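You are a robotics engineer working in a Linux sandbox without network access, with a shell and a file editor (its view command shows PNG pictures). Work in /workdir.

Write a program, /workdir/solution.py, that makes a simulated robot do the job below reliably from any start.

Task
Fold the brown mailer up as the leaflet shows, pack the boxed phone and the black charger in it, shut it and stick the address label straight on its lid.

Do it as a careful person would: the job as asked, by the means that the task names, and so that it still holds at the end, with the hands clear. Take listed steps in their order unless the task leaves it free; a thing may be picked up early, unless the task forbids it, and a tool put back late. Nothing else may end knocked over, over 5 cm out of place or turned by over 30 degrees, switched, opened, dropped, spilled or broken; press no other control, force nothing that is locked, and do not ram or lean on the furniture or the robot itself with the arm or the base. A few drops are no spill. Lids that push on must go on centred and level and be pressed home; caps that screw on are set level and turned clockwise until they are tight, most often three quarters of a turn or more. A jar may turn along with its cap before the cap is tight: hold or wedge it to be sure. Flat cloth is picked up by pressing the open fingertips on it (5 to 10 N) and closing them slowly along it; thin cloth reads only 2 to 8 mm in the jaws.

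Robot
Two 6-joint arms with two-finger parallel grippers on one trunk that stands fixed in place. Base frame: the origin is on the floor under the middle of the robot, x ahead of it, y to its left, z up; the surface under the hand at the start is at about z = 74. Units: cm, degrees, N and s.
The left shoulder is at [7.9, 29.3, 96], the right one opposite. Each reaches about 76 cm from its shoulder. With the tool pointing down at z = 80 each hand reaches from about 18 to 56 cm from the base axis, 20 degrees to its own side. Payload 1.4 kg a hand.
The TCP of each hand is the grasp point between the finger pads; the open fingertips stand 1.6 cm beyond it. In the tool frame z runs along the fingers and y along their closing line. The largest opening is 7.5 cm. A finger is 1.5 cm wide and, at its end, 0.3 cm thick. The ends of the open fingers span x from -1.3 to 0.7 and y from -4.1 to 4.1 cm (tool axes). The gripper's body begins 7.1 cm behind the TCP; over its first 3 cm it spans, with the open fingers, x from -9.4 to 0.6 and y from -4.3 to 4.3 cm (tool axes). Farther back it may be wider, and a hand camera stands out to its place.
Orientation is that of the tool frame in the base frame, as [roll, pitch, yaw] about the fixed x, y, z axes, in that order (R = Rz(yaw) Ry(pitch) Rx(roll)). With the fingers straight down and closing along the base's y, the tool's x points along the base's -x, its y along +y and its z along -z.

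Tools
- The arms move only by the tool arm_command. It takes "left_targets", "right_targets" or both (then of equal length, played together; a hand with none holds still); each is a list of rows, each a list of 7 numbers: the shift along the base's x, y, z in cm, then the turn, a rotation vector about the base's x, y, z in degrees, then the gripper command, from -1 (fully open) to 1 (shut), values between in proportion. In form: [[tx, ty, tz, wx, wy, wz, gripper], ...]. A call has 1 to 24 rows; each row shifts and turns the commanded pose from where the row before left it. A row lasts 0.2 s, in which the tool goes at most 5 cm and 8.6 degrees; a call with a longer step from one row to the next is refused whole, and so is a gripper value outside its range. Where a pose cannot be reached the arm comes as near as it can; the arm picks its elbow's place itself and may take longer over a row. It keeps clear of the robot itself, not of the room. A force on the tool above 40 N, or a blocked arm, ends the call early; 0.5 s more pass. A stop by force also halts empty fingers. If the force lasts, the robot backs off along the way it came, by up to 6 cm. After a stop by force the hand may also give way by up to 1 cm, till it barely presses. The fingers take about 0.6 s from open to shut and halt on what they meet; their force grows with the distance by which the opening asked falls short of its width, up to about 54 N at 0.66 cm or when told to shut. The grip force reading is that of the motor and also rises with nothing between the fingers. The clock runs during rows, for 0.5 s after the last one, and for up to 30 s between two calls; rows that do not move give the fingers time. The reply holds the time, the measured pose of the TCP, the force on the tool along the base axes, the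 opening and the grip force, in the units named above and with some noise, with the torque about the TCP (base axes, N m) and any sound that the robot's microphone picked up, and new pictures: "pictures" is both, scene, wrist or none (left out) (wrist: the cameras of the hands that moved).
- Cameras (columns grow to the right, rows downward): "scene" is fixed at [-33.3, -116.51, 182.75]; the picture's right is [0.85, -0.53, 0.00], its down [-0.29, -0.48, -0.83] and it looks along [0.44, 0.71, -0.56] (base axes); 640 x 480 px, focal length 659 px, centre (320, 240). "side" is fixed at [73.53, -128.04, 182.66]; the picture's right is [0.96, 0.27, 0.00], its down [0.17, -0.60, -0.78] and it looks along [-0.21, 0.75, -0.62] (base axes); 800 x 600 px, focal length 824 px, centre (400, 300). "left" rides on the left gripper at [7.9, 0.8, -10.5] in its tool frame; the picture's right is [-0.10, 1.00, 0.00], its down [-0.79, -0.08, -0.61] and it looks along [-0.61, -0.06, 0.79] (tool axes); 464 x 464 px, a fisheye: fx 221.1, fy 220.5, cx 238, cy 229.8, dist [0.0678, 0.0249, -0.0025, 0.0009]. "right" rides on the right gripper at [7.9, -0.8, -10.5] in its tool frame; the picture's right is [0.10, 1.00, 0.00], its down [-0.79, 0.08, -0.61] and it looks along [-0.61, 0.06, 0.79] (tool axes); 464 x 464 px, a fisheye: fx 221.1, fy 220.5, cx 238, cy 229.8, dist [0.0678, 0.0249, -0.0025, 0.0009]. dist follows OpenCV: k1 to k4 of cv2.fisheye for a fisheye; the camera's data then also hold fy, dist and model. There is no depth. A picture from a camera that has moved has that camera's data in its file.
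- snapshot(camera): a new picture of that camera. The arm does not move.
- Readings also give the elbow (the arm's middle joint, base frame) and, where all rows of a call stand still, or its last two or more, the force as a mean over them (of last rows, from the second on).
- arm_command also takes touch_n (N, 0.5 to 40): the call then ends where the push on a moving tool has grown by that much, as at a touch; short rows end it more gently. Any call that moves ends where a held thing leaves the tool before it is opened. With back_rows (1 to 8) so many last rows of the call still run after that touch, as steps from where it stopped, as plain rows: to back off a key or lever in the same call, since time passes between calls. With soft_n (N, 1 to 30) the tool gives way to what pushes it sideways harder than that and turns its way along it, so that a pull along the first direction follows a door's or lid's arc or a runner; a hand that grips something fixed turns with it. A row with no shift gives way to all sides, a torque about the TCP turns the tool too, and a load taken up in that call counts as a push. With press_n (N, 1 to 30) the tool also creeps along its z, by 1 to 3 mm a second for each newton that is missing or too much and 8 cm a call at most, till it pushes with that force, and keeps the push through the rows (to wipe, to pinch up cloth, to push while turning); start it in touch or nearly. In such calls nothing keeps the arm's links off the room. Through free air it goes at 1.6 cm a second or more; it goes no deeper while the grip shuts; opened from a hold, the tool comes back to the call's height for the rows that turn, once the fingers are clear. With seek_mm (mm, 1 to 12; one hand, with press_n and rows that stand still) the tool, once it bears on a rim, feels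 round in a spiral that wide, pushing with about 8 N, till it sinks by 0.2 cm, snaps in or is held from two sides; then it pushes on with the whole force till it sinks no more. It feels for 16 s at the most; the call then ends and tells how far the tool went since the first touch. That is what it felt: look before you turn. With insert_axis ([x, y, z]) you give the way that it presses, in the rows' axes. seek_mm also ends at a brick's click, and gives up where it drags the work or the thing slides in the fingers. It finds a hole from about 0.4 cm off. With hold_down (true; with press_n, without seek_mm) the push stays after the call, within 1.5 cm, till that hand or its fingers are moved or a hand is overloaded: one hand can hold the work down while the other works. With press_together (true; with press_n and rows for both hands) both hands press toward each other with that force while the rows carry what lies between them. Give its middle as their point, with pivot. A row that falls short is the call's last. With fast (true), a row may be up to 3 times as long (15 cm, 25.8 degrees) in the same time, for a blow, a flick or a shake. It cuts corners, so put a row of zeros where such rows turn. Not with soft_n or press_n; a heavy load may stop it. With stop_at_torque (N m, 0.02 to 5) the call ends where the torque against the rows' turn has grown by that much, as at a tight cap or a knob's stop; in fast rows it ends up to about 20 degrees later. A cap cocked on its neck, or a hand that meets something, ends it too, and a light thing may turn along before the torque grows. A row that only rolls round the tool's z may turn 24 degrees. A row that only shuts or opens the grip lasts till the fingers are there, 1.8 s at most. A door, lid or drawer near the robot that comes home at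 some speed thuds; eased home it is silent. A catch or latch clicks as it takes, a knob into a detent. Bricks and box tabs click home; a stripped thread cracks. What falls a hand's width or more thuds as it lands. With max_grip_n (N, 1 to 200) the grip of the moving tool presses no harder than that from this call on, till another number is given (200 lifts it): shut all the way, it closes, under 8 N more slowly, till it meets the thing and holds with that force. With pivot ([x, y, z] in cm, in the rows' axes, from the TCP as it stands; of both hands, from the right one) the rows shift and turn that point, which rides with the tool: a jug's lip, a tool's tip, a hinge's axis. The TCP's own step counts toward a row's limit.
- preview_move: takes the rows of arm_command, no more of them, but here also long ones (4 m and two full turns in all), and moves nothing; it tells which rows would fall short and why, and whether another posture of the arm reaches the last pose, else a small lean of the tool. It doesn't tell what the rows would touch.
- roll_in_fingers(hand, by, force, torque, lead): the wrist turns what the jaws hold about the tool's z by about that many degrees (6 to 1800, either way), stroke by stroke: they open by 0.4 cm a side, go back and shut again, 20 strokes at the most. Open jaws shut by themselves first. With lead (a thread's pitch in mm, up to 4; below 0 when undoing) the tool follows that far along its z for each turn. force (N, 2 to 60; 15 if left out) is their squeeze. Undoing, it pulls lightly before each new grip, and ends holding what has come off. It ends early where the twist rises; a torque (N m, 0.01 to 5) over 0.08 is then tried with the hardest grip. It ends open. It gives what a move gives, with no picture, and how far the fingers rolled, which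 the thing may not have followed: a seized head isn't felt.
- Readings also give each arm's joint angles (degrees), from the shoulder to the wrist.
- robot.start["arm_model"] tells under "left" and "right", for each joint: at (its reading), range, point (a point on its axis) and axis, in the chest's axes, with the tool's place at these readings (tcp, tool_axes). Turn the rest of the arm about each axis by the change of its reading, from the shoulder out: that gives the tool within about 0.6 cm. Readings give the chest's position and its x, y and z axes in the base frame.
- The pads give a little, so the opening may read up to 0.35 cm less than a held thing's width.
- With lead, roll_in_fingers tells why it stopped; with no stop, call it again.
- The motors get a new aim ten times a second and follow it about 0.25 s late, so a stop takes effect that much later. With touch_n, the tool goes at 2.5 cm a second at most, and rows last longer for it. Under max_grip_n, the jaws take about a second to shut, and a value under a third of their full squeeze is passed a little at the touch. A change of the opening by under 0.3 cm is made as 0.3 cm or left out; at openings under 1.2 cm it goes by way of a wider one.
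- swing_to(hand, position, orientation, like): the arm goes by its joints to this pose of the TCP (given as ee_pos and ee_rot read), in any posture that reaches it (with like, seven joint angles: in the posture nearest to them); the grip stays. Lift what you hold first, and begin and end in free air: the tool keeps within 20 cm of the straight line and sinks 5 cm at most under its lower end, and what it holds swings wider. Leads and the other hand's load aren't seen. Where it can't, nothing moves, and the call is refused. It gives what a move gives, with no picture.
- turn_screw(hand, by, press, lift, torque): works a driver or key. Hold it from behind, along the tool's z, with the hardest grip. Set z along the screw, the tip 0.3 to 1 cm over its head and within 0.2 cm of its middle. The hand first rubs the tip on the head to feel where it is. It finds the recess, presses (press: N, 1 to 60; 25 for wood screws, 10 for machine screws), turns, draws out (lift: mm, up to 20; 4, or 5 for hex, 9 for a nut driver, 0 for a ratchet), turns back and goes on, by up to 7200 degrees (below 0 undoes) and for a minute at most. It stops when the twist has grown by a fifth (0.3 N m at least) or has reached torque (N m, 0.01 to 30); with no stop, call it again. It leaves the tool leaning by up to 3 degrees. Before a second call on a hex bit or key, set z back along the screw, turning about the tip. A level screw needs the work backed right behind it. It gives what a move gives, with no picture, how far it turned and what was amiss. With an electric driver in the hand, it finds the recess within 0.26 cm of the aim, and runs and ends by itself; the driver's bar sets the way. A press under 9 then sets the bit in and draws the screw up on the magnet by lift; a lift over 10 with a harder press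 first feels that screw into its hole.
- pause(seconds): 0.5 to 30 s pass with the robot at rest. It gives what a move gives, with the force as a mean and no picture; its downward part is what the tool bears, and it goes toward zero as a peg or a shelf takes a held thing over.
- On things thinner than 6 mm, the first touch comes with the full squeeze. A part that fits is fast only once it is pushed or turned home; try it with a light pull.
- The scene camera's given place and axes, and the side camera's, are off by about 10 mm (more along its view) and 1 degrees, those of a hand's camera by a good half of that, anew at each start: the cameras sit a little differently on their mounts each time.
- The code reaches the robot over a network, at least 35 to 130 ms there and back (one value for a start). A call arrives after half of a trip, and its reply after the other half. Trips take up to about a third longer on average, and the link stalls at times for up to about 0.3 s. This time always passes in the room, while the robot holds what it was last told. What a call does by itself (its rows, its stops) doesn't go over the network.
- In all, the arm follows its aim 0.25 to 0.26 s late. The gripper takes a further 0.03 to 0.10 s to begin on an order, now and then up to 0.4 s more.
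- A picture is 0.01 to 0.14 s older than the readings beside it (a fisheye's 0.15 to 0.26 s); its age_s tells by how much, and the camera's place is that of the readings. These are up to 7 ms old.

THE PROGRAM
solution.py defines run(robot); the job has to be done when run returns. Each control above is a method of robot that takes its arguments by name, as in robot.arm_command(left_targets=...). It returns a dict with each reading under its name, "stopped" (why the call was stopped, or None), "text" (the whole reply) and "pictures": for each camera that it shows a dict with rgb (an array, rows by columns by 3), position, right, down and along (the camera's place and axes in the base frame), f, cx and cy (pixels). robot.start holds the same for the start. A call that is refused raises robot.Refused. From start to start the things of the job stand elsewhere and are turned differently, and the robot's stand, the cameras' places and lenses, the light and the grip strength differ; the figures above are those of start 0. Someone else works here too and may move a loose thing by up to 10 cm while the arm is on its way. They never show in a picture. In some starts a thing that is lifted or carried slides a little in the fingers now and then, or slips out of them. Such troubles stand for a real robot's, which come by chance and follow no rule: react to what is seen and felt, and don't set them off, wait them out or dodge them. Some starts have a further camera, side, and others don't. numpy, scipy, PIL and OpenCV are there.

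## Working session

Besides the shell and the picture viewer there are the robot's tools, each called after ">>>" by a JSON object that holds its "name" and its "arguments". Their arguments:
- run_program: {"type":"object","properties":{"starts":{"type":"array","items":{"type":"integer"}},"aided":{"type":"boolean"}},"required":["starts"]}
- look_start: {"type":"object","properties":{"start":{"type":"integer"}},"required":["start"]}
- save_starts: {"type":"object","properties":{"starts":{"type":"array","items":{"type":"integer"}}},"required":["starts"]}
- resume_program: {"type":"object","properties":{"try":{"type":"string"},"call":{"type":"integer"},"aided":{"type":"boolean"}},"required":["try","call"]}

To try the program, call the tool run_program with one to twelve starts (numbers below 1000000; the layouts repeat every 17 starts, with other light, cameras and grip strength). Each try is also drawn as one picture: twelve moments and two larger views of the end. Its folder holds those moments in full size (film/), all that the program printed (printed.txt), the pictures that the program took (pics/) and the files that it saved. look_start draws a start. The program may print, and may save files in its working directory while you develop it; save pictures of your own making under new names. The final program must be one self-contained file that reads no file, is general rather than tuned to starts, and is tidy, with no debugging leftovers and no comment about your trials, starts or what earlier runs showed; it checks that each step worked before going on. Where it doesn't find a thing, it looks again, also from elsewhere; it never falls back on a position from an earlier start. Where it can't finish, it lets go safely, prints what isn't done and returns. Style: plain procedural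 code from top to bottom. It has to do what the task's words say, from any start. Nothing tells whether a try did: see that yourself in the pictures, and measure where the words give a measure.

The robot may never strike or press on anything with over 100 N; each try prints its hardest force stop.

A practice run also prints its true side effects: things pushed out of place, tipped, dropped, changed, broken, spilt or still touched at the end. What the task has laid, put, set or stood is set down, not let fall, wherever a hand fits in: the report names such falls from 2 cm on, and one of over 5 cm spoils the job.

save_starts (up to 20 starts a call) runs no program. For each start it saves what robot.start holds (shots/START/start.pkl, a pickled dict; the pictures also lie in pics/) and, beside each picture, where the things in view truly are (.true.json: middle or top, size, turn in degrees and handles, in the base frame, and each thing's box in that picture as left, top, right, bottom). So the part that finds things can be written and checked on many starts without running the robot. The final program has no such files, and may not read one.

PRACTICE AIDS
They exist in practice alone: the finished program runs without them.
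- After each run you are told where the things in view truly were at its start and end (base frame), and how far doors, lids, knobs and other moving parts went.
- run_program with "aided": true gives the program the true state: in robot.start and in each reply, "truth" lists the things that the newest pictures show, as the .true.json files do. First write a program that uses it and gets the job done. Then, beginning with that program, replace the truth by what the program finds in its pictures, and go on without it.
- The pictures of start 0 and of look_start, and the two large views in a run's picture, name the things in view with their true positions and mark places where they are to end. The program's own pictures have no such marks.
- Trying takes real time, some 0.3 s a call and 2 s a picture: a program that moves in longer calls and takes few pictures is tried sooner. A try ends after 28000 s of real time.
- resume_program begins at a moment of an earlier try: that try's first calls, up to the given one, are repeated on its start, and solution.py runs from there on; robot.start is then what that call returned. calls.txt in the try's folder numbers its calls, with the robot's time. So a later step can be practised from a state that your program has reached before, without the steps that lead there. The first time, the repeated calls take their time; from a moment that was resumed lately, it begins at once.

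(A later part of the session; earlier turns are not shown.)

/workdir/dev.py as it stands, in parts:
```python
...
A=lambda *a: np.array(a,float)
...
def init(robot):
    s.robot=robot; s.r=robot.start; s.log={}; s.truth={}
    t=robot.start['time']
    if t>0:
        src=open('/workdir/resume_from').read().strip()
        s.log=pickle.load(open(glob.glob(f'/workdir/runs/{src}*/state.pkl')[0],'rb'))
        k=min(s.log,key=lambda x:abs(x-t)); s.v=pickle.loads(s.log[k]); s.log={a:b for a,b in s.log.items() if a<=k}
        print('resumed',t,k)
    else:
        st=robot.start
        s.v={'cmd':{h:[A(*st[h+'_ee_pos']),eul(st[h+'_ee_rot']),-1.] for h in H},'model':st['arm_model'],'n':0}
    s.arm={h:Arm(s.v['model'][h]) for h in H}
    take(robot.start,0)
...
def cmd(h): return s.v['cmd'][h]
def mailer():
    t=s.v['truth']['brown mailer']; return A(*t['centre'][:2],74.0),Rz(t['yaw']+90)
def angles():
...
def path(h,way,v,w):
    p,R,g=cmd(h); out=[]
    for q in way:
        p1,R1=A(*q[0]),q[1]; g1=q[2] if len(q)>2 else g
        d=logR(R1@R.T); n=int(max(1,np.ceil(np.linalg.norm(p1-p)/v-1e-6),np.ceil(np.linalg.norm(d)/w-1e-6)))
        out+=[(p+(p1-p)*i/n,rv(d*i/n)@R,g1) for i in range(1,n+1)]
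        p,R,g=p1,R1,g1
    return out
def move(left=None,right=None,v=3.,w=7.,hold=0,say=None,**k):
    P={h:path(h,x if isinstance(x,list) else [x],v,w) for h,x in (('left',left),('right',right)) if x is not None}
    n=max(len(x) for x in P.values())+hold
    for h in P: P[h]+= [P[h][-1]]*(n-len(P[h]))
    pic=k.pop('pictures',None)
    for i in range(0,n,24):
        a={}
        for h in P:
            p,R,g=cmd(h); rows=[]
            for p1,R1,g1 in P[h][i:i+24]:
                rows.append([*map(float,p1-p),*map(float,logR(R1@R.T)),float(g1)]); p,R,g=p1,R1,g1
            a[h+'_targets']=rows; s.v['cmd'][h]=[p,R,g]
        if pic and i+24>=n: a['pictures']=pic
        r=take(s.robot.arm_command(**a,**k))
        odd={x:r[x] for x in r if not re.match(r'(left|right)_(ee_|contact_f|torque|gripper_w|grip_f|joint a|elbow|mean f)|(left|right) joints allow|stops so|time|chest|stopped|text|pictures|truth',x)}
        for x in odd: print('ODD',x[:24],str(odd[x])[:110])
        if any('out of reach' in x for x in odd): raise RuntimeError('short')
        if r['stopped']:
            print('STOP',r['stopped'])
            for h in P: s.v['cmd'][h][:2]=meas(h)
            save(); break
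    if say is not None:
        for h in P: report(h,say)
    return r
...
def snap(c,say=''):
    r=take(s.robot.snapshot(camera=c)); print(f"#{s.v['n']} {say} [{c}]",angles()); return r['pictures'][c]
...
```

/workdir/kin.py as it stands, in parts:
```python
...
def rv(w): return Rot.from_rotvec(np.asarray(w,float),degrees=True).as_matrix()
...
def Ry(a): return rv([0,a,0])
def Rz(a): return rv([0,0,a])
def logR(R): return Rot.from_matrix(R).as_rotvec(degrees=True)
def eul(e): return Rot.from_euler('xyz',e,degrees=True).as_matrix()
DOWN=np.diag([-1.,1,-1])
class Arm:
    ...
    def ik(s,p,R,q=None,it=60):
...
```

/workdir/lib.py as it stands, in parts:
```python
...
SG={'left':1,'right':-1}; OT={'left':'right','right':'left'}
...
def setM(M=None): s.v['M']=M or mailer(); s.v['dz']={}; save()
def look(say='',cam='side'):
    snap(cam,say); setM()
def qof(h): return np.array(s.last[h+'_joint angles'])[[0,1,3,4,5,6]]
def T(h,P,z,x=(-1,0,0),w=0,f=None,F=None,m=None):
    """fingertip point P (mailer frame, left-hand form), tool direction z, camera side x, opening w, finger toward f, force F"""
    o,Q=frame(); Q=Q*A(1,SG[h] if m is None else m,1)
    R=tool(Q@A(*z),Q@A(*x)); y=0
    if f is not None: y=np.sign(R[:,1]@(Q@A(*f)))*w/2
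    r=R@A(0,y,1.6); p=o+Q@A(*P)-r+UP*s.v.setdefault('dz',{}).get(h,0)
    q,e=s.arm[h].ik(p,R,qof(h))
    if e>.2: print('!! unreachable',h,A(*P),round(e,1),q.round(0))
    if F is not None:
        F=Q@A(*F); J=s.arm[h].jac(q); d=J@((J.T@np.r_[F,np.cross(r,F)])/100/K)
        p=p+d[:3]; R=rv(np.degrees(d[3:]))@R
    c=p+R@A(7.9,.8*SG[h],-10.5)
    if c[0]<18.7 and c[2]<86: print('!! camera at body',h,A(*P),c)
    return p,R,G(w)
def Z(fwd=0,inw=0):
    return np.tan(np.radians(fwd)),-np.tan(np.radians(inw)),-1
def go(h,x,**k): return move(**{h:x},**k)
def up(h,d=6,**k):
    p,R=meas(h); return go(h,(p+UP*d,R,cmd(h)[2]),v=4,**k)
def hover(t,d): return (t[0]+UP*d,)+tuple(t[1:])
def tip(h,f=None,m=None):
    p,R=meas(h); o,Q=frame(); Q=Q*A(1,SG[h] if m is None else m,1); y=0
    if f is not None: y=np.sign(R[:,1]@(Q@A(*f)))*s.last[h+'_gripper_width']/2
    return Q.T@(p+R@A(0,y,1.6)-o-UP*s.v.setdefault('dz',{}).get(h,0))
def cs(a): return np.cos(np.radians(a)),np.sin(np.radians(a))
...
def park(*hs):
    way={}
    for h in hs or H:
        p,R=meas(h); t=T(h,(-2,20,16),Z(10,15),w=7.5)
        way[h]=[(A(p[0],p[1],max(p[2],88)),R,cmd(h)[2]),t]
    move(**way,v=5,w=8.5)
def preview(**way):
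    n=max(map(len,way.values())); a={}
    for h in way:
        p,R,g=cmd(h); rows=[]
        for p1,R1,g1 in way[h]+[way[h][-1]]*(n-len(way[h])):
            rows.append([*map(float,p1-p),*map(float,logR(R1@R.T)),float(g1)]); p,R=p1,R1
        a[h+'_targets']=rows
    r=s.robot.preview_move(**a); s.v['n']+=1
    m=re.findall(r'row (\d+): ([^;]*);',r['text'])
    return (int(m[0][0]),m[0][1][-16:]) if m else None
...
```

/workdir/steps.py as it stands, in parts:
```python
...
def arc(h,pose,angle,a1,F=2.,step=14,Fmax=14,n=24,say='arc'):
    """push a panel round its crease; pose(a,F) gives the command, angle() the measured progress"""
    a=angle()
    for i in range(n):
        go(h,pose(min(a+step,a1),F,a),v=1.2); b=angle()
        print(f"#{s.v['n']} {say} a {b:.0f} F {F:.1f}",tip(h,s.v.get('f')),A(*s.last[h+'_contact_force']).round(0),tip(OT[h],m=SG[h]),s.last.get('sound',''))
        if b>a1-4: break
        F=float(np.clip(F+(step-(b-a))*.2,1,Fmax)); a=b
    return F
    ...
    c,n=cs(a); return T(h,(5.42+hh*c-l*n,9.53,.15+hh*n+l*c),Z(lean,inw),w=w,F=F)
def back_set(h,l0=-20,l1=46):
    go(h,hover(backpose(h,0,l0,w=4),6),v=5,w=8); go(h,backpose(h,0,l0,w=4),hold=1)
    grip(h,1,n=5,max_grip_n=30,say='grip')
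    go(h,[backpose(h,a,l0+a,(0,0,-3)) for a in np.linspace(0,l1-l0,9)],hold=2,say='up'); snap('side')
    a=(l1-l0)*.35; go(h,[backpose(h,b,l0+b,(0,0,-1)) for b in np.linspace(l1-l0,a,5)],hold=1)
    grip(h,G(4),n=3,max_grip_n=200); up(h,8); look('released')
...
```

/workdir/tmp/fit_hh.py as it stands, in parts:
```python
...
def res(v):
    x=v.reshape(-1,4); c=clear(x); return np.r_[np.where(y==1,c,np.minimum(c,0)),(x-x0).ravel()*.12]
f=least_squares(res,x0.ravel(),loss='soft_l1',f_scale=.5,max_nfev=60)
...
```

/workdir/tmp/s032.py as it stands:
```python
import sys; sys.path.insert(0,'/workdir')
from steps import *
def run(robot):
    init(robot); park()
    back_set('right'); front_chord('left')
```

```bash
cd /workdir; cat > tmp/t.py <<'E'
import sys; sys.path.insert(0,'/workdir')
import pickle,numpy as np,collections
np.set_printoptions(precision=1,suppress=True,linewidth=200)
D=pickle.load(open('/workdir/runs/033_start0/hh.pkl','rb'))
x=np.array([[0,.3,1,.7],[-1,.7,-2,1.3],[-3,1,-5,2],[7.9,0,-10.5,2.5],[-7.5,2.5,-8.5,2],[-1,2.5,-8.5,2],[-3,0,-13,3.5],[-3,0,-18,3.5],[-8,0,-12,2.5],[3,0,-13,1.5],[-3,0,-23,3.5]],float)
c=np.vstack([x[:,:3],x[:,:3]*[1,-1,1]]); r=np.r_[x[:,3],x[:,3]]
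def cl(a,b): return (np.linalg.norm((a[0]+c@a[1].T)[:,None]-(b[0]+c@b[1].T)[None],axis=-1)-r[:,None]-r).min()
print(collections.Counter(q[0] for _,q in D if q and 'other' in q[1]))
for W,q in D[:22]:
    print(q and (q[0],q[1][-9:]),np.array([cl(a,b) for a,b in zip(W['left'],W['right'])])[1::2], round(cl(W['left'][q[0]-1],W['right'][q[0]-1]),1) if q else '')
E
python tmp/t.py
```

```text
Counter({20: 16, 11: 16, 17: 14, 19: 14, 18: 13, 22: 10, 12: 9, 13: 9, 10: 8, 15: 8, 14: 7, 21: 6, 23: 6, 16: 6, 8: 4, 6: 4, 9: 4, 7: 4, 5: 3, 2: 3, 24: 2, 4: 1, 3: 1})
None [24.6 21.6 18.7 15.8 13.  10.2  7.5  5.   2.9  1.7  1.9  1.8] 
None [21.3 18.4 15.5 12.7  9.9  7.3  4.9  2.1 -0.5 -1.9 -1.6 -1.5] 
None [14.8 11.9  8.9  6.   3.1  0.4 -1.7 -1.5 -2.8 -3.2 -3.4 -3.1] 
None [19.9 16.9 13.9 10.9  7.9  5.   2.  -0.8 -2.5 -2.1 -3.8 -2.9] 
(8, 'other arm') [ 9.2  6.4  3.5  0.6 -1.8 -2.  -3.5 -5.1 -3.8 -3.2 -2.9 -0.8] 0.6
None [19.4 16.4 13.4 10.4  7.4  4.4  1.4 -1.4 -2.8 -2.6 -2.8 -3.4] 
(20, 'other arm') [19.9 17.  14.  11.1  8.2  5.4  2.8  0.6 -0.5 -1.7 -2.7 -2.1] -1.7
(14, 'other arm') [16.1 13.3 10.6  8.1  5.5  2.5 -0.4 -3.2 -3.1 -4.6 -2.9 -1.7] -0.4
None [17.4 14.9 12.2  9.2  6.4  3.6  1.  -0.7 -1.2 -1.8 -2.5 -2.3] 
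(17, 'other arm') [16.4 13.5 10.6  7.7  4.9  2.4  0.4 -2.2 -2.4 -2.  -2.8 -0.3] -2.9
(24, 'shoulder)') [ 9.4  6.8  4.3  2.4  0.6 -1.9 -2.5 -1.9 -2.4 -1.2 -0.5 -1.6] -1.6
None [11.6  9.1  6.8  4.8  2.4 -0.6 -3.2 -4.1 -1.8 -0.1  0.9  0.5] 
None [17.8 14.8 11.8  8.9  6.   3.2  0.6 -1.3 -3.7 -3.6 -6.1 -4.3] 
None [11.2  8.2  5.2  2.3 -0.4 -2.2 -2.7 -3.2 -3.6 -1.   1.3  3.4] 
(11, 'other arm') [12.7  9.7  6.9  4.1  1.6 -0.2 -2.1 -3.  -5.  -4.5 -5.1 -5. ] 0.6
None [18.3 15.4 12.5  9.7  6.9  4.2  2.   0.7 -0.6 -1.4 -1.4 -1.8] 
(10, 'other arm') [12.   9.1  6.2  3.4  0.9 -0.8 -2.6 -2.7 -2.6 -3.2 -3.  -2.7] 0.9
None [10.2  7.2  4.3  1.4 -1.3 -2.8 -1.9 -4.5 -4.  -6.1 -4.9 -3.2] 
None [13.  10.   7.1  4.3  1.6 -0.6 -1.2 -2.2 -2.6 -3.2 -4.9 -3.8] 
None [20.7 17.9 15.1 12.3  9.6  6.7  4.   1.7  0.2 -1.9 -2.4 -2.4] 
None [24.8 21.8 18.9 15.9 12.9 10.   7.1  4.3  1.8 -0.1 -2.  -2.5] 
(19, 'other arm') [22.  19.3 16.4 13.6 10.9  8.1  5.1  2.2 -0.5 -2.1 -2.4 -2.9] -1.6
```

```bash
cd /workdir; sed -i 's/if r is None: S.append.*/if r is None: continue/; s/(x-x0).ravel()\*.12/(x-x0).ravel()*.5/' tmp/fit_hh.py; python tmp/fit_hh.py; cat > dry.py <<'E'
# dry run: python dry.py RUN CALL  (fake robot that follows commands; prints reach / collision warnings only)
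import sys,os,pickle,glob,io,contextlib,runpy
sys.path.insert(0,'/workdir'); os.makedirs('/tmp/dry',exist_ok=True); os.chdir('/tmp/dry')
from lib import *
import dev
X=np.array([[0,.3,1,.7],[-1,.7,-2,1.3],[-3,1,-5,2],[7.9,0,-10.5,2.5],[-7.5,2.5,-8.5,2],[-1,2.5,-8.5,2],[-3,0,-13,3.5],[-3,0,-18,3.5],[-8,0,-12,2.5],[3,0,-13,1.5],[-3,0,-23,3.5]],float)
C=np.vstack([X[:,:3],X[:,:3]*[1,-1,1]]); RR=np.r_[X[:,3],X[:,3]]
def balls(p,R,g):
    c=C.copy(); w=(1-g)*3.75/2; c[:3,1]+=w; c[len(X):len(X)+3,1]-=w; return p+c@R.T
class Fake:
    def __init__(f):
        if len(sys.argv)>2:
            log=pickle.load(open(glob.glob(f'/workdir/runs/{sys.argv[1]}*/state.pkl')[0],'rb'))
            t=max(k for k in log if pickle.loads(log[k])['n']<=int(sys.argv[2])); v=pickle.loads(log[t]); open('/workdir/resume_from','w').write(sys.argv[1])
            f.st={h:list(v['cmd'][h]) for h in H}; model=v['model']; f.t=t; tr=[]
        else:
            n=sys.argv[1]; st=pickle.load(open(f'/workdir/shots/{n}/start.pkl','rb')); model=st['arm_model']; f.t=0
            f.st={h:[A(*st[h+'_ee_pos']),eul(st[h+'_ee_rot']),-1.] for h in H}
            import json; tr=[x for p in glob.glob(f'/workdir/shots/{n}/pics/*.true.json') for v in json.load(open(p)).values() if isinstance(v,list) for x in v]
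        f.arm={h:Arm(model[h]) for h in H}; f.q={h:f.arm[h].ik(*f.st[h][:2])[0] for h in H}
        f.start=f.reply(0); f.start.update(arm_model=model,truth=tr)
    def reply(f,dt=1):
        f.t+=dt; r={'time':f.t,'stopped':None,'text':'','pictures':{c:{} for c in ('side','scene','left','right')}}
        for h in H:
            p,R,g=f.st[h]; r.update({h+'_ee_pos':p,h+'_ee_rot':Rot.from_matrix(R).as_euler('xyz',degrees=True),h+'_contact_force':[0,0,0],h+'_mean force':[0,0,0],h+'_torque':[0,0,0],h+'_gripper_width':(1-g)*3.75,h+'_joint angles':np.insert(f.q[h],2,0)})
        return r
    def snapshot(f,camera): return f.reply()
    def arm_command(f,**k):
        warn={}; n=max(len(k.get(h+'_targets',[])) for h in H)
        for i in range(n):
            for h in H:
                if h+'_targets' not in k: continue
                r=k[h+'_targets'][i]; p,R,g=f.st[h]; f.st[h]=[p+r[:3],rv(r[3:6])@R,r[6]]
                f.q[h],e=f.arm[h].ik(*f.st[h][:2],f.q[h]); b=balls(*f.st[h])
                if e>.2: warn[h+' reach']=(i,round(e,1),f.q[h].round(0))
                bad=(b[:,0]-RR<16)&(b[:,2]-RR<83.3)
                if bad.any(): warn[h+' body']=(i,np.flatnonzero(bad)%len(X),round((b[bad,0]-RR[bad]).min(),1))
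                lo=(b[:,2]-RR)[np.arange(len(b))%len(X)>2].min()-74
                if lo<1: warn[h+' low']=(i,round(lo,1))
            d=np.linalg.norm(balls(*f.st['left'])[:,None]-balls(*f.st['right'])[None],axis=-1)-RR[:,None]-RR
            if d.min()<.6 and d.min()<warn.get('hands',(0,9))[1]: warn['hands']=(i,round(d.min(),1),np.array(np.unravel_index(d.argmin(),d.shape))%len(X))
        if warn:
            import traceback; fr=[x for x in traceback.extract_stack() if x.filename.endswith(('steps.py','solution.py'))][-1]
            print(fr.name,fr.lineno,warn,file=sys.stderr)
        return f.reply()
import lib
def land(h,t,above=3): go(h,hover(t,above),v=5,w=8); go(h,t)
lib.land=land
with contextlib.redirect_stdout(io.StringIO()): runpy.run_path('/workdir/solution.py')['run'](Fake())
print('dry ok')
E
cp tmp/s032.py solution.py; sed -i 's/l0=-20,l1=46/l0=-8,l1=50/' steps.py; python dry.py 014 36; python - <<'E'
from kin import *
import pickle
a=Arm(pickle.load(open('shots/0/start.pkl','rb'))['arm_model']['right'])
print(a.rng.T)
for y in (-5,-12):
  for z in (77,83):
    print(y,z,[(x,min(f for f in range(-45,45,3) if a.ik(np.array([x,y,z]),Ry(-f)@DOWN)[1]<.1)) for x in (30,34,38,42,46,50,54,58)])
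E
```

```text
[[-0.1, 0.1, 1.0, 0.9], [-1.7, 0.1, -2.3, 0.4], [-4.0, 3.7, -3.7, 1.2], [6.8, 1.2, -7.9, 0.9], [-9.1, 3.8, -7.6, 1.4], [-1.1, 5.7, -8.8, 1.2], [-2.8, -0.0, -12.1, 1.0], [-3.1, 3.2, -19.0, 2.5], [-11.7, -0.6, -13.3, 1.3], [3.5, -0.0, -13.1, 1.7], [-3.0, -0.0, -23.0, 3.5], [-7.8, -0.1, -23.5, 3.9]]
[-1.54 -0.86  0.01  0.77  1.71] 0
dry ok
[[-148.  -88.    2.  -88.    2. -118.]
 [ 173.  118.  175.   88.  178.  118.]]
-5 77 [(30, -42), (34, -33), (38, -24), (42, -15), (46, -6), (50, 3), (54, 12), (58, 24)]
-5 83 [(30, -36), (34, -27), (38, -18), (42, -12), (46, -3), (50, 6), (54, 15), (58, 24)]
-12 77 [(30, -45), (34, -39), (38, -30), (42, -21), (46, -12), (50, -3), (54, 6), (58, 15)]
-12 83 [(30, -39), (34, -33), (38, -24), (42, -18), (46, -9), (50, 0), (54, 9), (58, 18)]back_set 63 {'right reach': (3, np.float64(2.6), array([29., 81.,  7., 88., 87., 22.]))}
back_set 63 {'right reach': (2, np.float64(1.4), array([29., 87.,  7., 88., 87., 22.]))}
back_set 64 {'right reach': (4, np.float64(1.4), array([29., 87.,  7., 88., 87., 22.]))}
back_set 65 {'right reach': (18, np.float64(28.3), array([ 44., 118.,   2.,  88., 121.,  32.]))}
back_set 66 {'right reach': (9, np.float64(27.1), array([ 33., 118.,   2.,  88.,  95.,  25.]))}
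back_set 67 {'right reach': (2, np.float64(27.1), array([ 33., 118.,   2.,  88.,  95.,  25.]))}
back_set 67 {'right reach': (1, np.float64(33.9), array([ 33., 118.,   2.,  88.,  95.,  25.]))}
front_chord 69 {'right reach': (3, np.float64(28.4), array([ 34., 118.,   2.,  88.,  72.,  30.]))}
front_chord 69 {'right reach': (0, np.float64(26.4), array([ 34., 118.,   2.,  88.,  72.,  30.]))}
front_chord 69 {'right reach': (5, np.float64(23.8), array([ 34., 118.,   2.,  88.,  75.,  27.]))}
```

```bash
cd /workdir; sed -i 's/l0=-8,l1=50/l0=1,l1=55/' steps.py; sed -i 's/f.q\[h\],e=f.arm\[h\].ik(\*f.st\[h\]\[:2\],f.q\[h\]); b=/q,e=f.arm[h].ik(*f.st[h][:2],f.q[h]); f.q[h]=q if e<.2 else f.q[h]; b=/; s/round(e,1),f.q\[h\].round(0)/float(round(e,1)),q.round(0)/' dry.py; sed -i 's/hover(backpose(h,0,l0,w=4),6),v=5/hover(backpose(h,0,l0+8,w=4),6),v=5/' steps.py;  python dry.py 014 36
```

```text
dry okfront_chord 69 {'right low': (8, np.float64(0.8))}
```

>>> {"name": "resume_program", "arguments": {"try": "014_start0", "call": 36, "aided": true}}

```text
start 0: the program ran to its end; ended at 88 s after 33 calls; force stops 0; side effects: parcel back is still touched; picture: runs/034_start0/film.png
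truly, at the start (base frame, cm): brown mailer middle [36.8, 4.6, 74.1], turned -67.0 degrees; boxed phone middle [41.8, -31.6, 74.8], turned -22.0 degrees; brown mailer inside top [37.1, 4.8, 74.3], turned -67.0 degrees; black charger middle [25.6, -16.5, 75.0], turned -101.0 degrees; address label middle [35.1, 44.9, 81.5], turned -98.0 degrees; brown mailer left outer wall middle [31.7, 16.7, 74.1], turned to -0.0 degrees (shut 90.0, open 0.0); brown mailer right front ear middle [33.5, -9.6, 74.1], turned to -0.0 degrees (shut 90.0, open 0.0); brown mailer left back ear middle [40.0, 18.9, 74.1], turned to 0.0 degrees (shut 90.0, open 0.0); brown mailer left wall top middle [30.3, 20.0, 74.1], turned to 0.0 degrees (shut 90.0, open 0.0); brown mailer left inner wall middle [29.0, 23.3, 74.1], turned to 0.0 degrees (shut 90.0, open 0.0); brown mailer left front ear middle [24.3, 12.3, 74.1], turned to -0.0 degrees (shut 90.0, open 0.0); brown mailer back wall middle [44.8, 8.0, 74.1], turned to -0.0 degrees (shut 90.0, open 0.0); brown mailer right outer wall middle [41.8, -7.4, 74.1], turned to -0.0 degrees (shut 90.0, open 0.0); brown mailer right wall top middle [43.2, -10.8, 74.1], turned to 0.0 degrees (shut 90.0, open 0.0); brown mailer left lid wing middle [48.3, 21.5, 74.1], turned to 0.0 degrees (shut 90.0, open 0.0); brown mailer right inner wall middle [44.6, -14.0, 74.1], turned to 0.0 degrees (shut 90.0, open 0.0)
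truly, at the end (base frame, cm): brown mailer middle [37.5, 4.4, 75.9], turned -86.0 degrees; boxed phone middle [41.8, -31.6, 74.8], turned -22.0 degrees; brown mailer inside top [37.9, 4.5, 75.9], turned -86.0 degrees; black charger middle [25.6, -16.5, 75.0], turned -101.0 degrees; address label middle [35.1, 44.9, 81.5], turned -98.0 degrees; brown mailer back wall middle [45.9, 5.0, 74.1], turned to 19.1 degrees (shut 90.0, open 0.0); brown mailer front wall middle [29.5, 3.9, 79.0], turned to 5.4 degrees (shut 90.0, open 0.0); brown mailer right back ear middle [46.4, -4.7, 76.5], turned to 83.9 degrees (shut 90.0, open 0.0); brown mailer lid middle [54.3, 5.6, 74.2], turned to 0.0 degrees (shut 90.0, open 0.0); brown mailer left front ear middle [28.8, 15.8, 79.0], turned to 0.1 degrees (shut 90.0, open 0.0); brown mailer left back ear middle [45.1, 14.4, 76.5], turned to 91.1 degrees (shut 90.0, open 0.0); brown mailer right lid wing middle [55.1, -5.5, 74.2], turned to 0.1 degrees (shut 90.0, open 0.0); brown mailer right outer wall middle [38.5, -8.6, 76.1], turned to 2.6 degrees (shut 90.0, open 0.0); brown mailer left lid wing middle [53.6, 16.7, 74.2], turned to 0.1 degrees (shut 90.0, open 0.0); brown mailer right front ear middle [30.4, -8.0, 79.0], turned to 0.0 degrees (shut 90.0, open 0.0); brown mailer left outer wall middle [36.7, 17.5, 76.1], turned to 2.6 degrees (shut 90.0, open 0.0)
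truly, parts that move: brown mailer left outer wall turns from 90 (shut) to 0 (open) degrees: -0 at the start, -0 to 2.8 on the way, 2.6 at the end; brown mailer right front ear turns from 90 (shut) to 0 (open) degrees: -0 at the start, -0 to -0 on the way, 0 at the end; brown mailer left back ear turns from 90 (shut) to 0 (open) degrees: 0 at the start, 0 to 91.3 on the way, 91.1 at the end; brown mailer left wall top turns from 90 (shut) to 0 (open) degrees: 0 at the start, 0 to 0.4 on the way, 0.3 at the end; brown mailer left inner wall turns from 90 (shut) to 0 (open) degrees: 0 at the start, 0 to 0 on the way, -0 at the end; brown mailer left front ear turns from 90 (shut) to 0 (open) degrees: -0 at the start, -0 to 0.1 on the way, 0.1 at the end; brown mailer back wall turns from 90 (shut) to 0 (open) degrees: -0 at the start, -0 to 50 on the way, 19.1 at the end; brown mailer right outer wall turns from 90 (shut) to 0 (open) degrees: -0 at the start, -0 to 2.9 on the way, 2.6 at the end
resumed 50.9 50.8
#40 grip r lag [0.01 0.27 0.39] [ 0. -0. -0.] F [1. 1. 1.] w 0.23 
#41 up r lag [1.14 1.16 2.04] [ 3. -3. -0.] F [-0. -2.  6.] w 0.23 
#42  [side] M=(36.9, 4.3, 74.1, -84.0, 0) bw=50 fw=0 l=0 liw=0 lwt=0 rbe=87 rfe=0 riw=0 rlw=0 row=0 rwt=0
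#46 released [side] M=(36.7, 4.0, 76.0, -84.0, 19) bw=19 lfe=0 liw=0 low=0 lwt=0 rbe=84 rfe=0 riw=0 rlw=0 row=0 rwt=0
#52 land r d -0.9 free 0.6 err [0.19 0.09 0.03] F [-0.6, -0.5, 1.6]
#53 hold r lag [2.71 3.44 6.14] [ 9. -5.  0.] F [-2. -1. 15.] w 0.0 
#54 tipped [side] M=(36.7, 4.0, 76.0, -84.0, 19) bw=19 fw=0 l=0 lbe=91 liw=0 llw=0 low=1 lwt=0 rbe=84 rlw=0 row=1
[-11.44   3.37   1.47] [-1.2, 1.7, 1.1]
#57  [side] M=(36.5, 4.0, 75.3, -84.0, 12) bw=12 fw=0 l=0 lbe=91 lfe=0 llw=0 low=2 lwt=0 rbe=84 rlw=0 row=2
[-11.04   3.76   2.43] [-0.8, -0.2, -2.7]
#59  [side] M=(36.5, 4.0, 75.5, -84.0, 14) bw=14 fw=0 l=0 lbe=91 lfe=0 llw=0 low=2 lwt=0 rbe=84 rlw=0 row=2
[-10.31   3.8    4.68] [-0.3, -1.7, -2.6]
#61  [side] M=(36.8, 4.1, 76.2, -84.0, 22) bw=22 fw=0 l=0 lbe=91 lfe=0 llw=0 low=2 lwt=0 rbe=84 rlw=0 row=2
[-10.16   3.7    4.62] [-8.3, 0.9, 2.3]
#63  [side] M=(36.9, 4.1, 76.3, -84.0, 23) bw=23 fw=0 l=0 lbe=91 lfe=0 llw=0 low=2 lwt=0 rbe=84 rlw=0 row=2
[-10.27   4.12   4.09] [-10.7, -0.3, 5.4]
#65  [side] M=(37.0, 4.3, 75.7, -85.0, 17) bw=17 fw=13 l=0 lbe=91 lfe=0 llw=0 low=3 lwt=0 rbe=84 rlw=0 row=3
[-9.74  4.5   3.78] [-14.8, 1.0, 5.3]
#67  [side] M=(37.4, 4.4, 75.4, -86.0, 14) bw=14 fw=18 l=0 lbe=91 lfe=0 llw=0 low=3 lwt=0 rbe=84 rlw=0 row=3
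#69 rest [side] M=(37.5, 4.4, 75.9, -86.0, 19) bw=19 fw=5 l=0 lbe=91 lfe=0 llw=0 low=3 rbe=84 rfe=0 rlw=0 row=3
```

```bash
cd /workdir
python - <<'E'
s=open('dev.py').read()
s=s.replace("t=s.v['truth']['brown mailer']; return A(*t['centre'][:2],74.0),Rz(t['yaw']+90)","t=s.v['truth']['brown mailer']; Q=Rz(t['yaw']+90); return A(*t['centre'][:2],74.0)+Q[:,0]*5.42*(np.cos(np.radians(t['tilt']))-1),Q")
open('dev.py','w').write(s)
E
cat >> steps.py <<'E'
def front_over(h,v=3.5):
    g=OT[h]; s.v['f']=None
    E=lambda u,z,F=None,fw=20:T(h,(u,v,z+.3),Z(fw,28),x=(.1,1,0),F=F)
    go(h,[hover(E(-13.3,1.3,fw=5),12),E(-13.3,1.3,fw=5)],v=4,w=8); go(h,E(-10,1.5),v=1.5,hold=1); snap('side','under')
    t=lambda F=None:T(g,(2.6,.5,.3),Z(5,28),F=F)
    go(g,[hover(t(),12),hover(t(),2.5)],v=4,w=8,hold=1); go(g,[t(),t((0,0,-15))],v=.8,hold=1); snap('side','pressed')
    def pose(a,F,a0):
        c,n=cs(a); c0,n0=cs(a0); return E(-5.42-4.7*c-.4*n,.15+4.7*n-.4*c,(F*n0,0,F*c0),fw=20-max(a-45,0)*.15)
    def angle():
        t=tip(h); return np.degrees(np.arctan2(t[2]-.45,-5.42-t[0]))+5
    arc(h,pose,angle,90); snap('side'); arc(h,pose,angle,135,F=3); snap('side'); arc(h,pose,angle,170,F=5,n=6)
    go(h,E(-.8,.6,(0,0,-11),2),v=1,hold=1); snap('side','flat')
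    go(h,[E(*a,fw=8) for a in ((-1,.9),(-2,3),(-4,5),(-7.5,6),(-9,10))],v=2); snap('side','released')
    up(g,9); park(); look('end')
E
cat > solution.py <<'E'
import sys; sys.path.insert(0,'/workdir')
from steps import *
def run(robot):
    init(robot); setM(); park('right')
    front_over('left')
E
python dry.py 034 46
```

```text
dry okfront_over 80 {'right low': (14, np.float64(0.6))}
```

>>> {"name": "resume_program", "arguments": {"try": "034_start0", "call": 46, "aided": true}}

```text
start 0: the program crashed; ended at 71 s after 2 calls; force stops 0; side effects: none; picture: runs/035_start0/film.png
truly, at the start (base frame, cm): brown mailer middle [36.8, 4.6, 74.1], turned -67.0 degrees; boxed phone middle [41.8, -31.6, 74.8], turned -22.0 degrees; brown mailer inside top [37.1, 4.8, 74.3], turned -67.0 degrees; black charger middle [25.6, -16.5, 75.0], turned -101.0 degrees; address label middle [35.1, 44.9, 81.5], turned -98.0 degrees; brown mailer left outer wall middle [31.7, 16.7, 74.1], turned to -0.0 degrees (shut 90.0, open 0.0); brown mailer right front ear middle [33.5, -9.6, 74.1], turned to -0.0 degrees (shut 90.0, open 0.0); brown mailer left back ear middle [40.0, 18.9, 74.1], turned to 0.0 degrees (shut 90.0, open 0.0); brown mailer left wall top middle [30.3, 20.0, 74.1], turned to 0.0 degrees (shut 90.0, open 0.0); brown mailer left inner wall middle [29.0, 23.3, 74.1], turned to 0.0 degrees (shut 90.0, open 0.0); brown mailer left front ear middle [24.3, 12.3, 74.1], turned to -0.0 degrees (shut 90.0, open 0.0); brown mailer back wall middle [44.8, 8.0, 74.1], turned to -0.0 degrees (shut 90.0, open 0.0); brown mailer right outer wall middle [41.8, -7.4, 74.1], turned to -0.0 degrees (shut 90.0, open 0.0); brown mailer right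 wall top middle [43.2, -10.8, 74.1], turned to 0.0 degrees (shut 90.0, open 0.0); brown mailer left lid wing middle [48.3, 21.5, 74.1], turned to 0.0 degrees (shut 90.0, open 0.0); brown mailer right inner wall middle [44.6, -14.0, 74.1], turned to 0.0 degrees (shut 90.0, open 0.0)
truly, at the end (base frame, cm): brown mailer middle [36.7, 4.0, 76.0], turned -84.0 degrees; boxed phone middle [41.8, -31.6, 74.8], turned -22.0 degrees; brown mailer inside top [37.1, 4.1, 76.0], turned -84.0 degrees; black charger middle [25.6, -16.5, 75.0], turned -101.0 degrees; address label middle [35.1, 44.9, 81.5], turned -98.0 degrees; brown mailer front wall middle [28.6, 3.1, 78.9], turned to 0.1 degrees (shut 90.0, open 0.0); brown mailer left front ear middle [27.4, 15.0, 78.8], turned to 0.1 degrees (shut 90.0, open 0.0); brown mailer right inner wall middle [39.0, -16.0, 76.0], turned to -0.0 degrees (shut 90.0, open 0.0); brown mailer right wall top middle [38.6, -12.5, 76.0], turned to 0.4 degrees (shut 90.0, open 0.0); brown mailer right front ear middle [30.1, -8.7, 78.8], turned to 0.0 degrees (shut 90.0, open 0.0); brown mailer right outer wall middle [38.2, -9.0, 76.0], turned to 0.0 degrees (shut 90.0, open 0.0); brown mailer left outer wall middle [35.2, 17.1, 76.0], turned to 0.0 degrees (shut 90.0, open 0.0); brown mailer left wall top middle [34.8, 20.6, 76.0], turned to 0.4 degrees (shut 90.0, open 0.0); brown mailer right back ear middle [45.9, -4.7, 76.6], turned to 83.9 degrees (shut 90.0, open 0.0); brown mailer left inner wall middle [34.4, 24.1, 76.0], turned to -0.0 degrees (shut 90.0, open 0.0); brown mailer left back ear middle [43.8, 14.4, 76.6], turned to 91.2 degrees (shut 90.0, open 0.0)
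truly, parts that move: brown mailer left outer wall turns from 90 (shut) to 0 (open) degrees: -0 at the start, -0 to -0 on the way, 0 at the end; brown mailer right front ear turns from 90 (shut) to 0 (open) degrees: -0 at the start, -0 to -0 on the way, 0 at the end; brown mailer left back ear turns from 90 (shut) to 0 (open) degrees: 0 at the start, 0 to 91.3 on the way, 91.2 at the end; brown mailer left wall top turns from 90 (shut) to 0 (open) degrees: 0 at the start, 0 to 0.4 on the way, 0.4 at the end; brown mailer left inner wall turns from 90 (shut) to 0 (open) degrees: 0 at the start, 0 to 0 on the way, -0 at the end; brown mailer left front ear turns from 90 (shut) to 0 (open) degrees: -0 at the start, -0 to 0.1 on the way, 0.1 at the end; brown mailer back wall turns from 90 (shut) to 0 (open) degrees: -0 at the start, -0 to 50 on the way, 19.3 at the end; brown mailer right outer wall turns from 90 (shut) to 0 (open) degrees: -0 at the start, -0 to -0 on the way, 0 at the end
resumed 66.1 66.0
ODD left hand out of reach,  row 15 (row 15: the arm would meet the robot's body; short by 2.0 cm and 0.0 degrees)
Traceback (most recent call last):
  File "solution.py", line 5, in run
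    front_over('left')
    ~~~~~~~~~~^^^^^^^^
  File "/workdir/steps.py", line 78, in front_over
    go(h,[hover(E(-13.3,1.3,fw=5),12),E(-13.3,1.3,fw=5)],v=4,w=8); go(h,E(-10,1.5),v=1.5,hold=1); snap('side','under')
    ~~^^^^^^^^^^^^^^^^^^^^^^^^^^^^^^^^^^^^^^^^^^^^^^^^^^^^^^^^^^^
  File "/workdir/lib.py", line 25, in go
    def go(h,x,**k): return move(**{h:x},**k)
                            ~~~~^^^^^^^^^^^^^
  File "/workdir/dev.py", line 66, in move
    if any('out of reach' in x for x in odd): raise RuntimeError('short')
                                              ^^^^^^^^^^^^^^^^^^^^^^^^^^^
RuntimeError: short
```

```bash
cd /workdir; cp solution.py tmp/s035.py; cat > solution.py <<'E'
import sys; sys.path.insert(0,'/workdir')
from lib import *
import io,contextlib
def rows(h,way):
    p,R,g=cmd(h); out=[]
    for p1,R1,g1 in way: out.append([*map(float,p1-p),*map(float,logR(R1@R.T)),float(g1)]); p,R=p1,R1
    return out
def run(robot):
    init(robot); setM((A(0,0,74),np.eye(3)))
    go('right',T('right',(30,45,25),Z(0,0)),v=5,w=8); go('left',T('left',(38,15,10),Z(0,0)),v=5,w=8)
    rng=np.random.default_rng(0); data=[]; h='left'
    for i in range(900):
        a=np.radians(rng.choice([rng.uniform(-25,25),rng.uniform(60,125),rng.uniform(-40,125)])); o=io.StringIO()
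        P=A(36,rng.uniform(-2,25),rng.uniform(-1,12)); k=dict(z=Z(rng.uniform(-15,40),rng.uniform(-10,45)),x=(-np.cos(a),np.sin(a),0),w=rng.choice([0,0,4,7.5]))
        with contextlib.redirect_stdout(o): t=T(h,P,**k)
        if o.getvalue(): continue
        W=[(t[0]-A(d,0,0),t[1],t[2]) for d in np.arange(0,20.8,.9)]
        data.append((W,robot.preview_move(left_targets=rows(h,W))['text']))
    pickle.dump(data,open('hb.pkl','wb'))
    print(data[0][1][:500])
E
```

```text
(no output)
```

>>> {"name": "run_program", "arguments": {"starts": [0], "aided": true}}

```text
start 0: the program ran to its end; ended at 78 s after 894 calls; force stops 0; side effects: none; picture: runs/036_start0/film.png
truly, at the start (base frame, cm): brown mailer middle [36.8, 4.6, 74.1], turned -67.0 degrees; boxed phone middle [41.8, -31.6, 74.8], turned -22.0 degrees; brown mailer inside top [37.1, 4.8, 74.3], turned -67.0 degrees; black charger middle [25.6, -16.5, 75.0], turned -101.0 degrees; address label middle [35.1, 44.9, 81.5], turned -98.0 degrees; brown mailer left outer wall middle [31.7, 16.7, 74.1], turned to -0.0 degrees (shut 90.0, open 0.0); brown mailer right front ear middle [33.5, -9.6, 74.1], turned to -0.0 degrees (shut 90.0, open 0.0); brown mailer left back ear middle [40.0, 18.9, 74.1], turned to 0.0 degrees (shut 90.0, open 0.0); brown mailer left wall top middle [30.3, 20.0, 74.1], turned to 0.0 degrees (shut 90.0, open 0.0); brown mailer left inner wall middle [29.0, 23.3, 74.1], turned to 0.0 degrees (shut 90.0, open 0.0); brown mailer left front ear middle [24.3, 12.3, 74.1], turned to -0.0 degrees (shut 90.0, open 0.0); brown mailer back wall middle [44.8, 8.0, 74.1], turned to -0.0 degrees (shut 90.0, open 0.0); brown mailer right outer wall middle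 [41.8, -7.4, 74.1], turned to -0.0 degrees (shut 90.0, open 0.0); brown mailer right wall top middle [43.2, -10.8, 74.1], turned to 0.0 degrees (shut 90.0, open 0.0); brown mailer left lid wing middle [48.3, 21.5, 74.1], turned to 0.0 degrees (shut 90.0, open 0.0); brown mailer right inner wall middle [44.6, -14.0, 74.1], turned to 0.0 degrees (shut 90.0, open 0.0)
truly, at the end (base frame, cm): brown mailer middle [36.8, 4.6, 74.1], turned -67.0 degrees; boxed phone middle [41.8, -31.6, 74.8], turned -22.0 degrees; brown mailer inside top [37.1, 4.8, 74.3], turned -67.0 degrees; black charger middle [25.6, -16.5, 75.0], turned -101.0 degrees; address label middle [35.1, 44.9, 81.5], turned -98.0 degrees; brown mailer left back ear middle [40.0, 18.9, 74.1], turned to 0.0 degrees (shut 90.0, open 0.0); brown mailer left outer wall middle [31.7, 16.7, 74.1], turned to -0.0 degrees (shut 90.0, open 0.0); brown mailer left wall top middle [30.3, 20.0, 74.1], turned to 0.0 degrees (shut 90.0, open 0.0); brown mailer back wall middle [44.8, 8.0, 74.1], turned to -0.0 degrees (shut 90.0, open 0.0); brown mailer left inner wall middle [29.0, 23.3, 74.1], turned to 0.0 degrees (shut 90.0, open 0.0); brown mailer left lid wing middle [48.3, 21.5, 74.1], turned to 0.0 degrees (shut 90.0, open 0.0); brown mailer left front ear middle [24.3, 12.3, 74.1], turned to -0.0 degrees (shut 90.0, open 0.0); brown mailer lid middle [52.6, 11.3, 74.1], turned to -0.0 degrees (shut 90.0, open 0.0); brown mailer front wall middle [28.8, 1.3, 74.1], turned to 0.0 degrees (shut 90.0, open 0.0); brown mailer right back ear middle [49.2, -3.0, 74.1], turned to 0.0 degrees (shut 90.0, open 0.0); brown mailer tuck flap middle [60.1, 14.4, 74.1], turned to -0.0 degrees (shut 90.0, open 0.0)
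truly, parts that move: brown mailer left outer wall turns from 90 (shut) to 0 (open) degrees: -0 at the start, -0 to -0 on the way, -0 at the end; brown mailer right front ear turns from 90 (shut) to 0 (open) degrees: -0 at the start, -0 to -0 on the way, -0 at the end; brown mailer left back ear turns from 90 (shut) to 0 (open) degrees: 0 at the start, 0 to 0 on the way, 0 at the end; brown mailer left wall top turns from 90 (shut) to 0 (open) degrees: 0 at the start, 0 to 0 on the way, 0 at the end; brown mailer left inner wall turns from 90 (shut) to 0 (open) degrees: 0 at the start, 0 to 0 on the way, 0 at the end; brown mailer left front ear turns from 90 (shut) to 0 (open) degrees: -0 at the start, -0 to -0 on the way, -0 at the end; brown mailer back wall turns from 90 (shut) to 0 (open) degrees: -0 at the start, -0 to -0 on the way, -0 at the end; brown mailer right outer wall turns from 90 (shut) to 0 (open) degrees: -0 at the start, -0 to -0 on the way, -0 at the end
left hand would fall short: row 14, 15, 16, 17, 18, 19, 20, 21, 22, 23, 24 (row 14: the arm would meet the robot's body; short by 0.6 cm and 0.0 degrees; no clear posture reaches the last pose from here)
```

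```bash
cd /workdir; cat > tmp/fit_hb.py <<'E'
import sys; sys.path.insert(0,'/workdir')
import pickle,re,numpy as np
from scipy.optimize import least_squares
np.set_printoptions(precision=1,suppress=True,linewidth=200)
D=pickle.load(open('/workdir/runs/036_start0/hb.pkl','rb'))
P=[];R=[];Wd=[];y=[]
for W,t in D:
    m=re.search(r'\(row (\d+): ([^;]*); short by ([\d.]+)',t)
    if m is None: P.append(W[-1][0]); y.append(0)
    elif 'body' in m[2] and int(m[1])>1: P.append(W[int(m[1])-1][0]+[float(m[3]),0,0]); y.append(1)
    else: continue
    R.append(W[0][1]); Wd.append((1-W[0][2])*3.75/2)
P,R,Wd,y=map(np.array,(P,R,Wd,y)); print(len(y),y.sum())
x0=np.array([[0,.3,1,.7],[7.9,.8,-10.5,2.5],[-7.5,2.5,-8.5,2],[-1,2.5,-8.5,2],[-3,0,-13,3.5],[-3,0,-18,3.5],[-8,0,-12,2.5],[3,0,-13,1.5],[-3,0,-23,3.5]],float)
def clear(v,arg=False):
    x=v[2:].reshape(-1,4); c=np.vstack([x[:,:3],x[:,:3]*[1,-1,1]]); n=len(x); c=np.repeat(c[None],len(y),0); c[:,0,1]+=Wd; c[:,n,1]-=Wd
    q=P[:,None]+np.einsum('nij,nkj->nki',R,c); dx=q[...,0]-v[0]; dz=q[...,2]-v[1]
    d=np.hypot(np.maximum(dx,0),np.maximum(dz,0))+np.minimum(np.maximum(dx,dz),0)-np.r_[x[:,3],x[:,3]]
    return d.argmin(1)%n if arg else d.min(1)
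best=None
for zb in (83,86,89):
    v0=np.r_[16,zb,x0.ravel()]
    f=least_squares(lambda v:np.r_[np.where(y==1,clear(v),np.minimum(clear(v),0)),(v-v0)[2:]*.15],v0,loss='soft_l1',f_scale=.3)
    if best is None or f.cost<best.cost: best=f
v=best.x; c=clear(v); print(v[:2],v[2:].reshape(-1,4).round(1).tolist()); print(np.percentile(c[y==1],[1,10,50,90,99]),(c[y==0]<-.5).sum(),np.bincount(clear(v,1)[y==1]))
E
python tmp/fit_hb.py
```

```text
873 873
[15.1 86. ] [[0.7, -1.3, -0.7, 1.4], [9.3, -0.0, -12.2, 2.1], [-7.8, 2.6, -8.2, 3.0], [-0.8, 2.2, -7.1, 2.9], [-3.3, 0.2, -13.3, 3.8], [-3.1, -0.1, -18.0, 3.5], [-8.1, 0.1, -12.1, 2.7], [3.0, 0.0, -13.0, 1.5], [-3.0, 0.0, -23.0, 3.5]]
[-1.2 -0.5  0.   0.7  4.4] 0 [323 247  93 183  17   4   6]
```

```bash
cd /workdir
python - <<'E'
s=open('dry.py').read()
s=s.replace("""                bad=(b[:,0]-RR<16)&(b[:,2]-RR<83.3)
                if bad.any(): warn[h+' body']=(i,np.flatnonzero(bad)%len(X),round((b[bad,0]-RR[bad]).min(),1))
""","""                c=platform(*f.st[h])
                if c<.7 and c<warn.get(h+' body',(0,9))[1]: warn[h+' body']=(i,round(c,1))
""").replace("lo<1:","lo<.3:").replace("def balls","np.set_printoptions(legacy='1.25')\ndef balls")
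open('dry.py','w').write(s)
s=open('lib.py').read()
s=s.replace("    c=p+R@A(7.9,.8*SG[h],-10.5)\n    if c[0]<18.7 and c[2]<86: print('!! camera at body',h,A(*P),c)\n","")
s+='''
BALLS=np.array([[x,y*k,z,r] for x,y,z,r in [[0,0,-.7,1.4],[9.3,0,-12.2,2.1],[-7.8,2.6,-8.2,3],[-.8,2.2,-7.1,2.9],[-3.3,0,-13.3,3.8],[-3.1,0,-18,3.5],[-8.1,0,-12.1,2.7]] for k in (1,-1)])
def platform(p,R,g=1):
    q=p+BALLS[:,:3]@R.T; dx=q[:,0]-15.1; dz=q[:,2]-86
    return float((np.hypot(np.maximum(dx,0),np.maximum(dz,0))+np.minimum(np.maximum(dx,dz),0)-BALLS[:,3]).min())
'''
open('lib.py','w').write(s)
E
cp tmp/s035.py solution.py; python dry.py 034 46; sed -i 's/x=(.1,1,0),F=F)/x=(-.1,1,0),F=F)/; s/E(-13.3,1.3,fw=5)/E(-12.8,1.3,fw=3)/g' steps.py;  python dry.py 034 46
```

```text
dry ok
dry ok
```

```bash
cd /workdir; tail -3 runs/035_start0/calls.txt | cut -c1-600; cat > tmp/t.py <<'E'
import sys; sys.path.insert(0,'/workdir')
from lib import *
log=pickle.load(open('/workdir/runs/035_start0/state.pkl','rb'))
k=sorted(log)[-2]; s.v=pickle.loads(log[k]); s.arm={h:Arm(s.v['model'][h]) for h in H}; s.last={'left_joint angles':[21,20,0,85,73,89,21]}
print(s.v['M'][0],logR(s.v['M'][1]),s.v['cmd']['left'][0])
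for xx in (.1,-.1):
  E=lambda u,z,F=None,fw=20:T('left',(u,3.5,z+.3),Z(fw,28),x=(xx,1,0),F=F)
  P=path('left',[hover(E(-13.3,1.3,fw=5),12),E(-13.3,1.3,fw=5),E(-10,1.5)],4,8)
  print([(i+1,round(platform(*p),1),p[0].round(1).tolist()) for i,p in enumerate(P)][9:])
  print(P[-2][1])
E
python tmp/t.py
```

```text
46 66.1 s snapshot
47 67.8 s arm_command
48 71.4 s arm_command
[36.41  3.97 74.  ] [0. 0. 6.] [32.06 24.08 91.52]
[(10, 9.0, [24.8, 10.8, 89.6]), (11, 8.3, [24.1, 9.5, 89.4]), (12, 7.6, [23.3, 8.1, 89.2]), (13, 6.9, [22.6, 6.8, 89.0]), (14, 4.0, [22.6, 6.8, 85.0]), (15, 1.7, [22.6, 6.8, 81.0]), (16, 0.7, [22.6, 6.8, 77.0]), (17, 0.7, [24.1, 6.9, 77.1]), (18, 1.0, [25.5, 7.1, 77.1])]
[[ 0.11  0.96  0.24]
 [ 0.9   0.01 -0.44]
 [-0.42  0.26 -0.87]]
[(10, 7.7, [23.5, 8.4, 89.2]), (11, 6.9, [22.6, 6.8, 89.0]), (12, 4.3, [22.6, 6.8, 85.0]), (13, 2.0, [22.6, 6.8, 81.0]), (14, 1.7, [22.6, 6.8, 77.0]), (15, 2.3, [24.1, 6.9, 77.1]), (16, 2.5, [25.5, 7.1, 77.1])]
[[-0.1   0.97  0.24]
 [ 0.88  0.2  -0.43]
 [-0.47  0.17 -0.87]]
```

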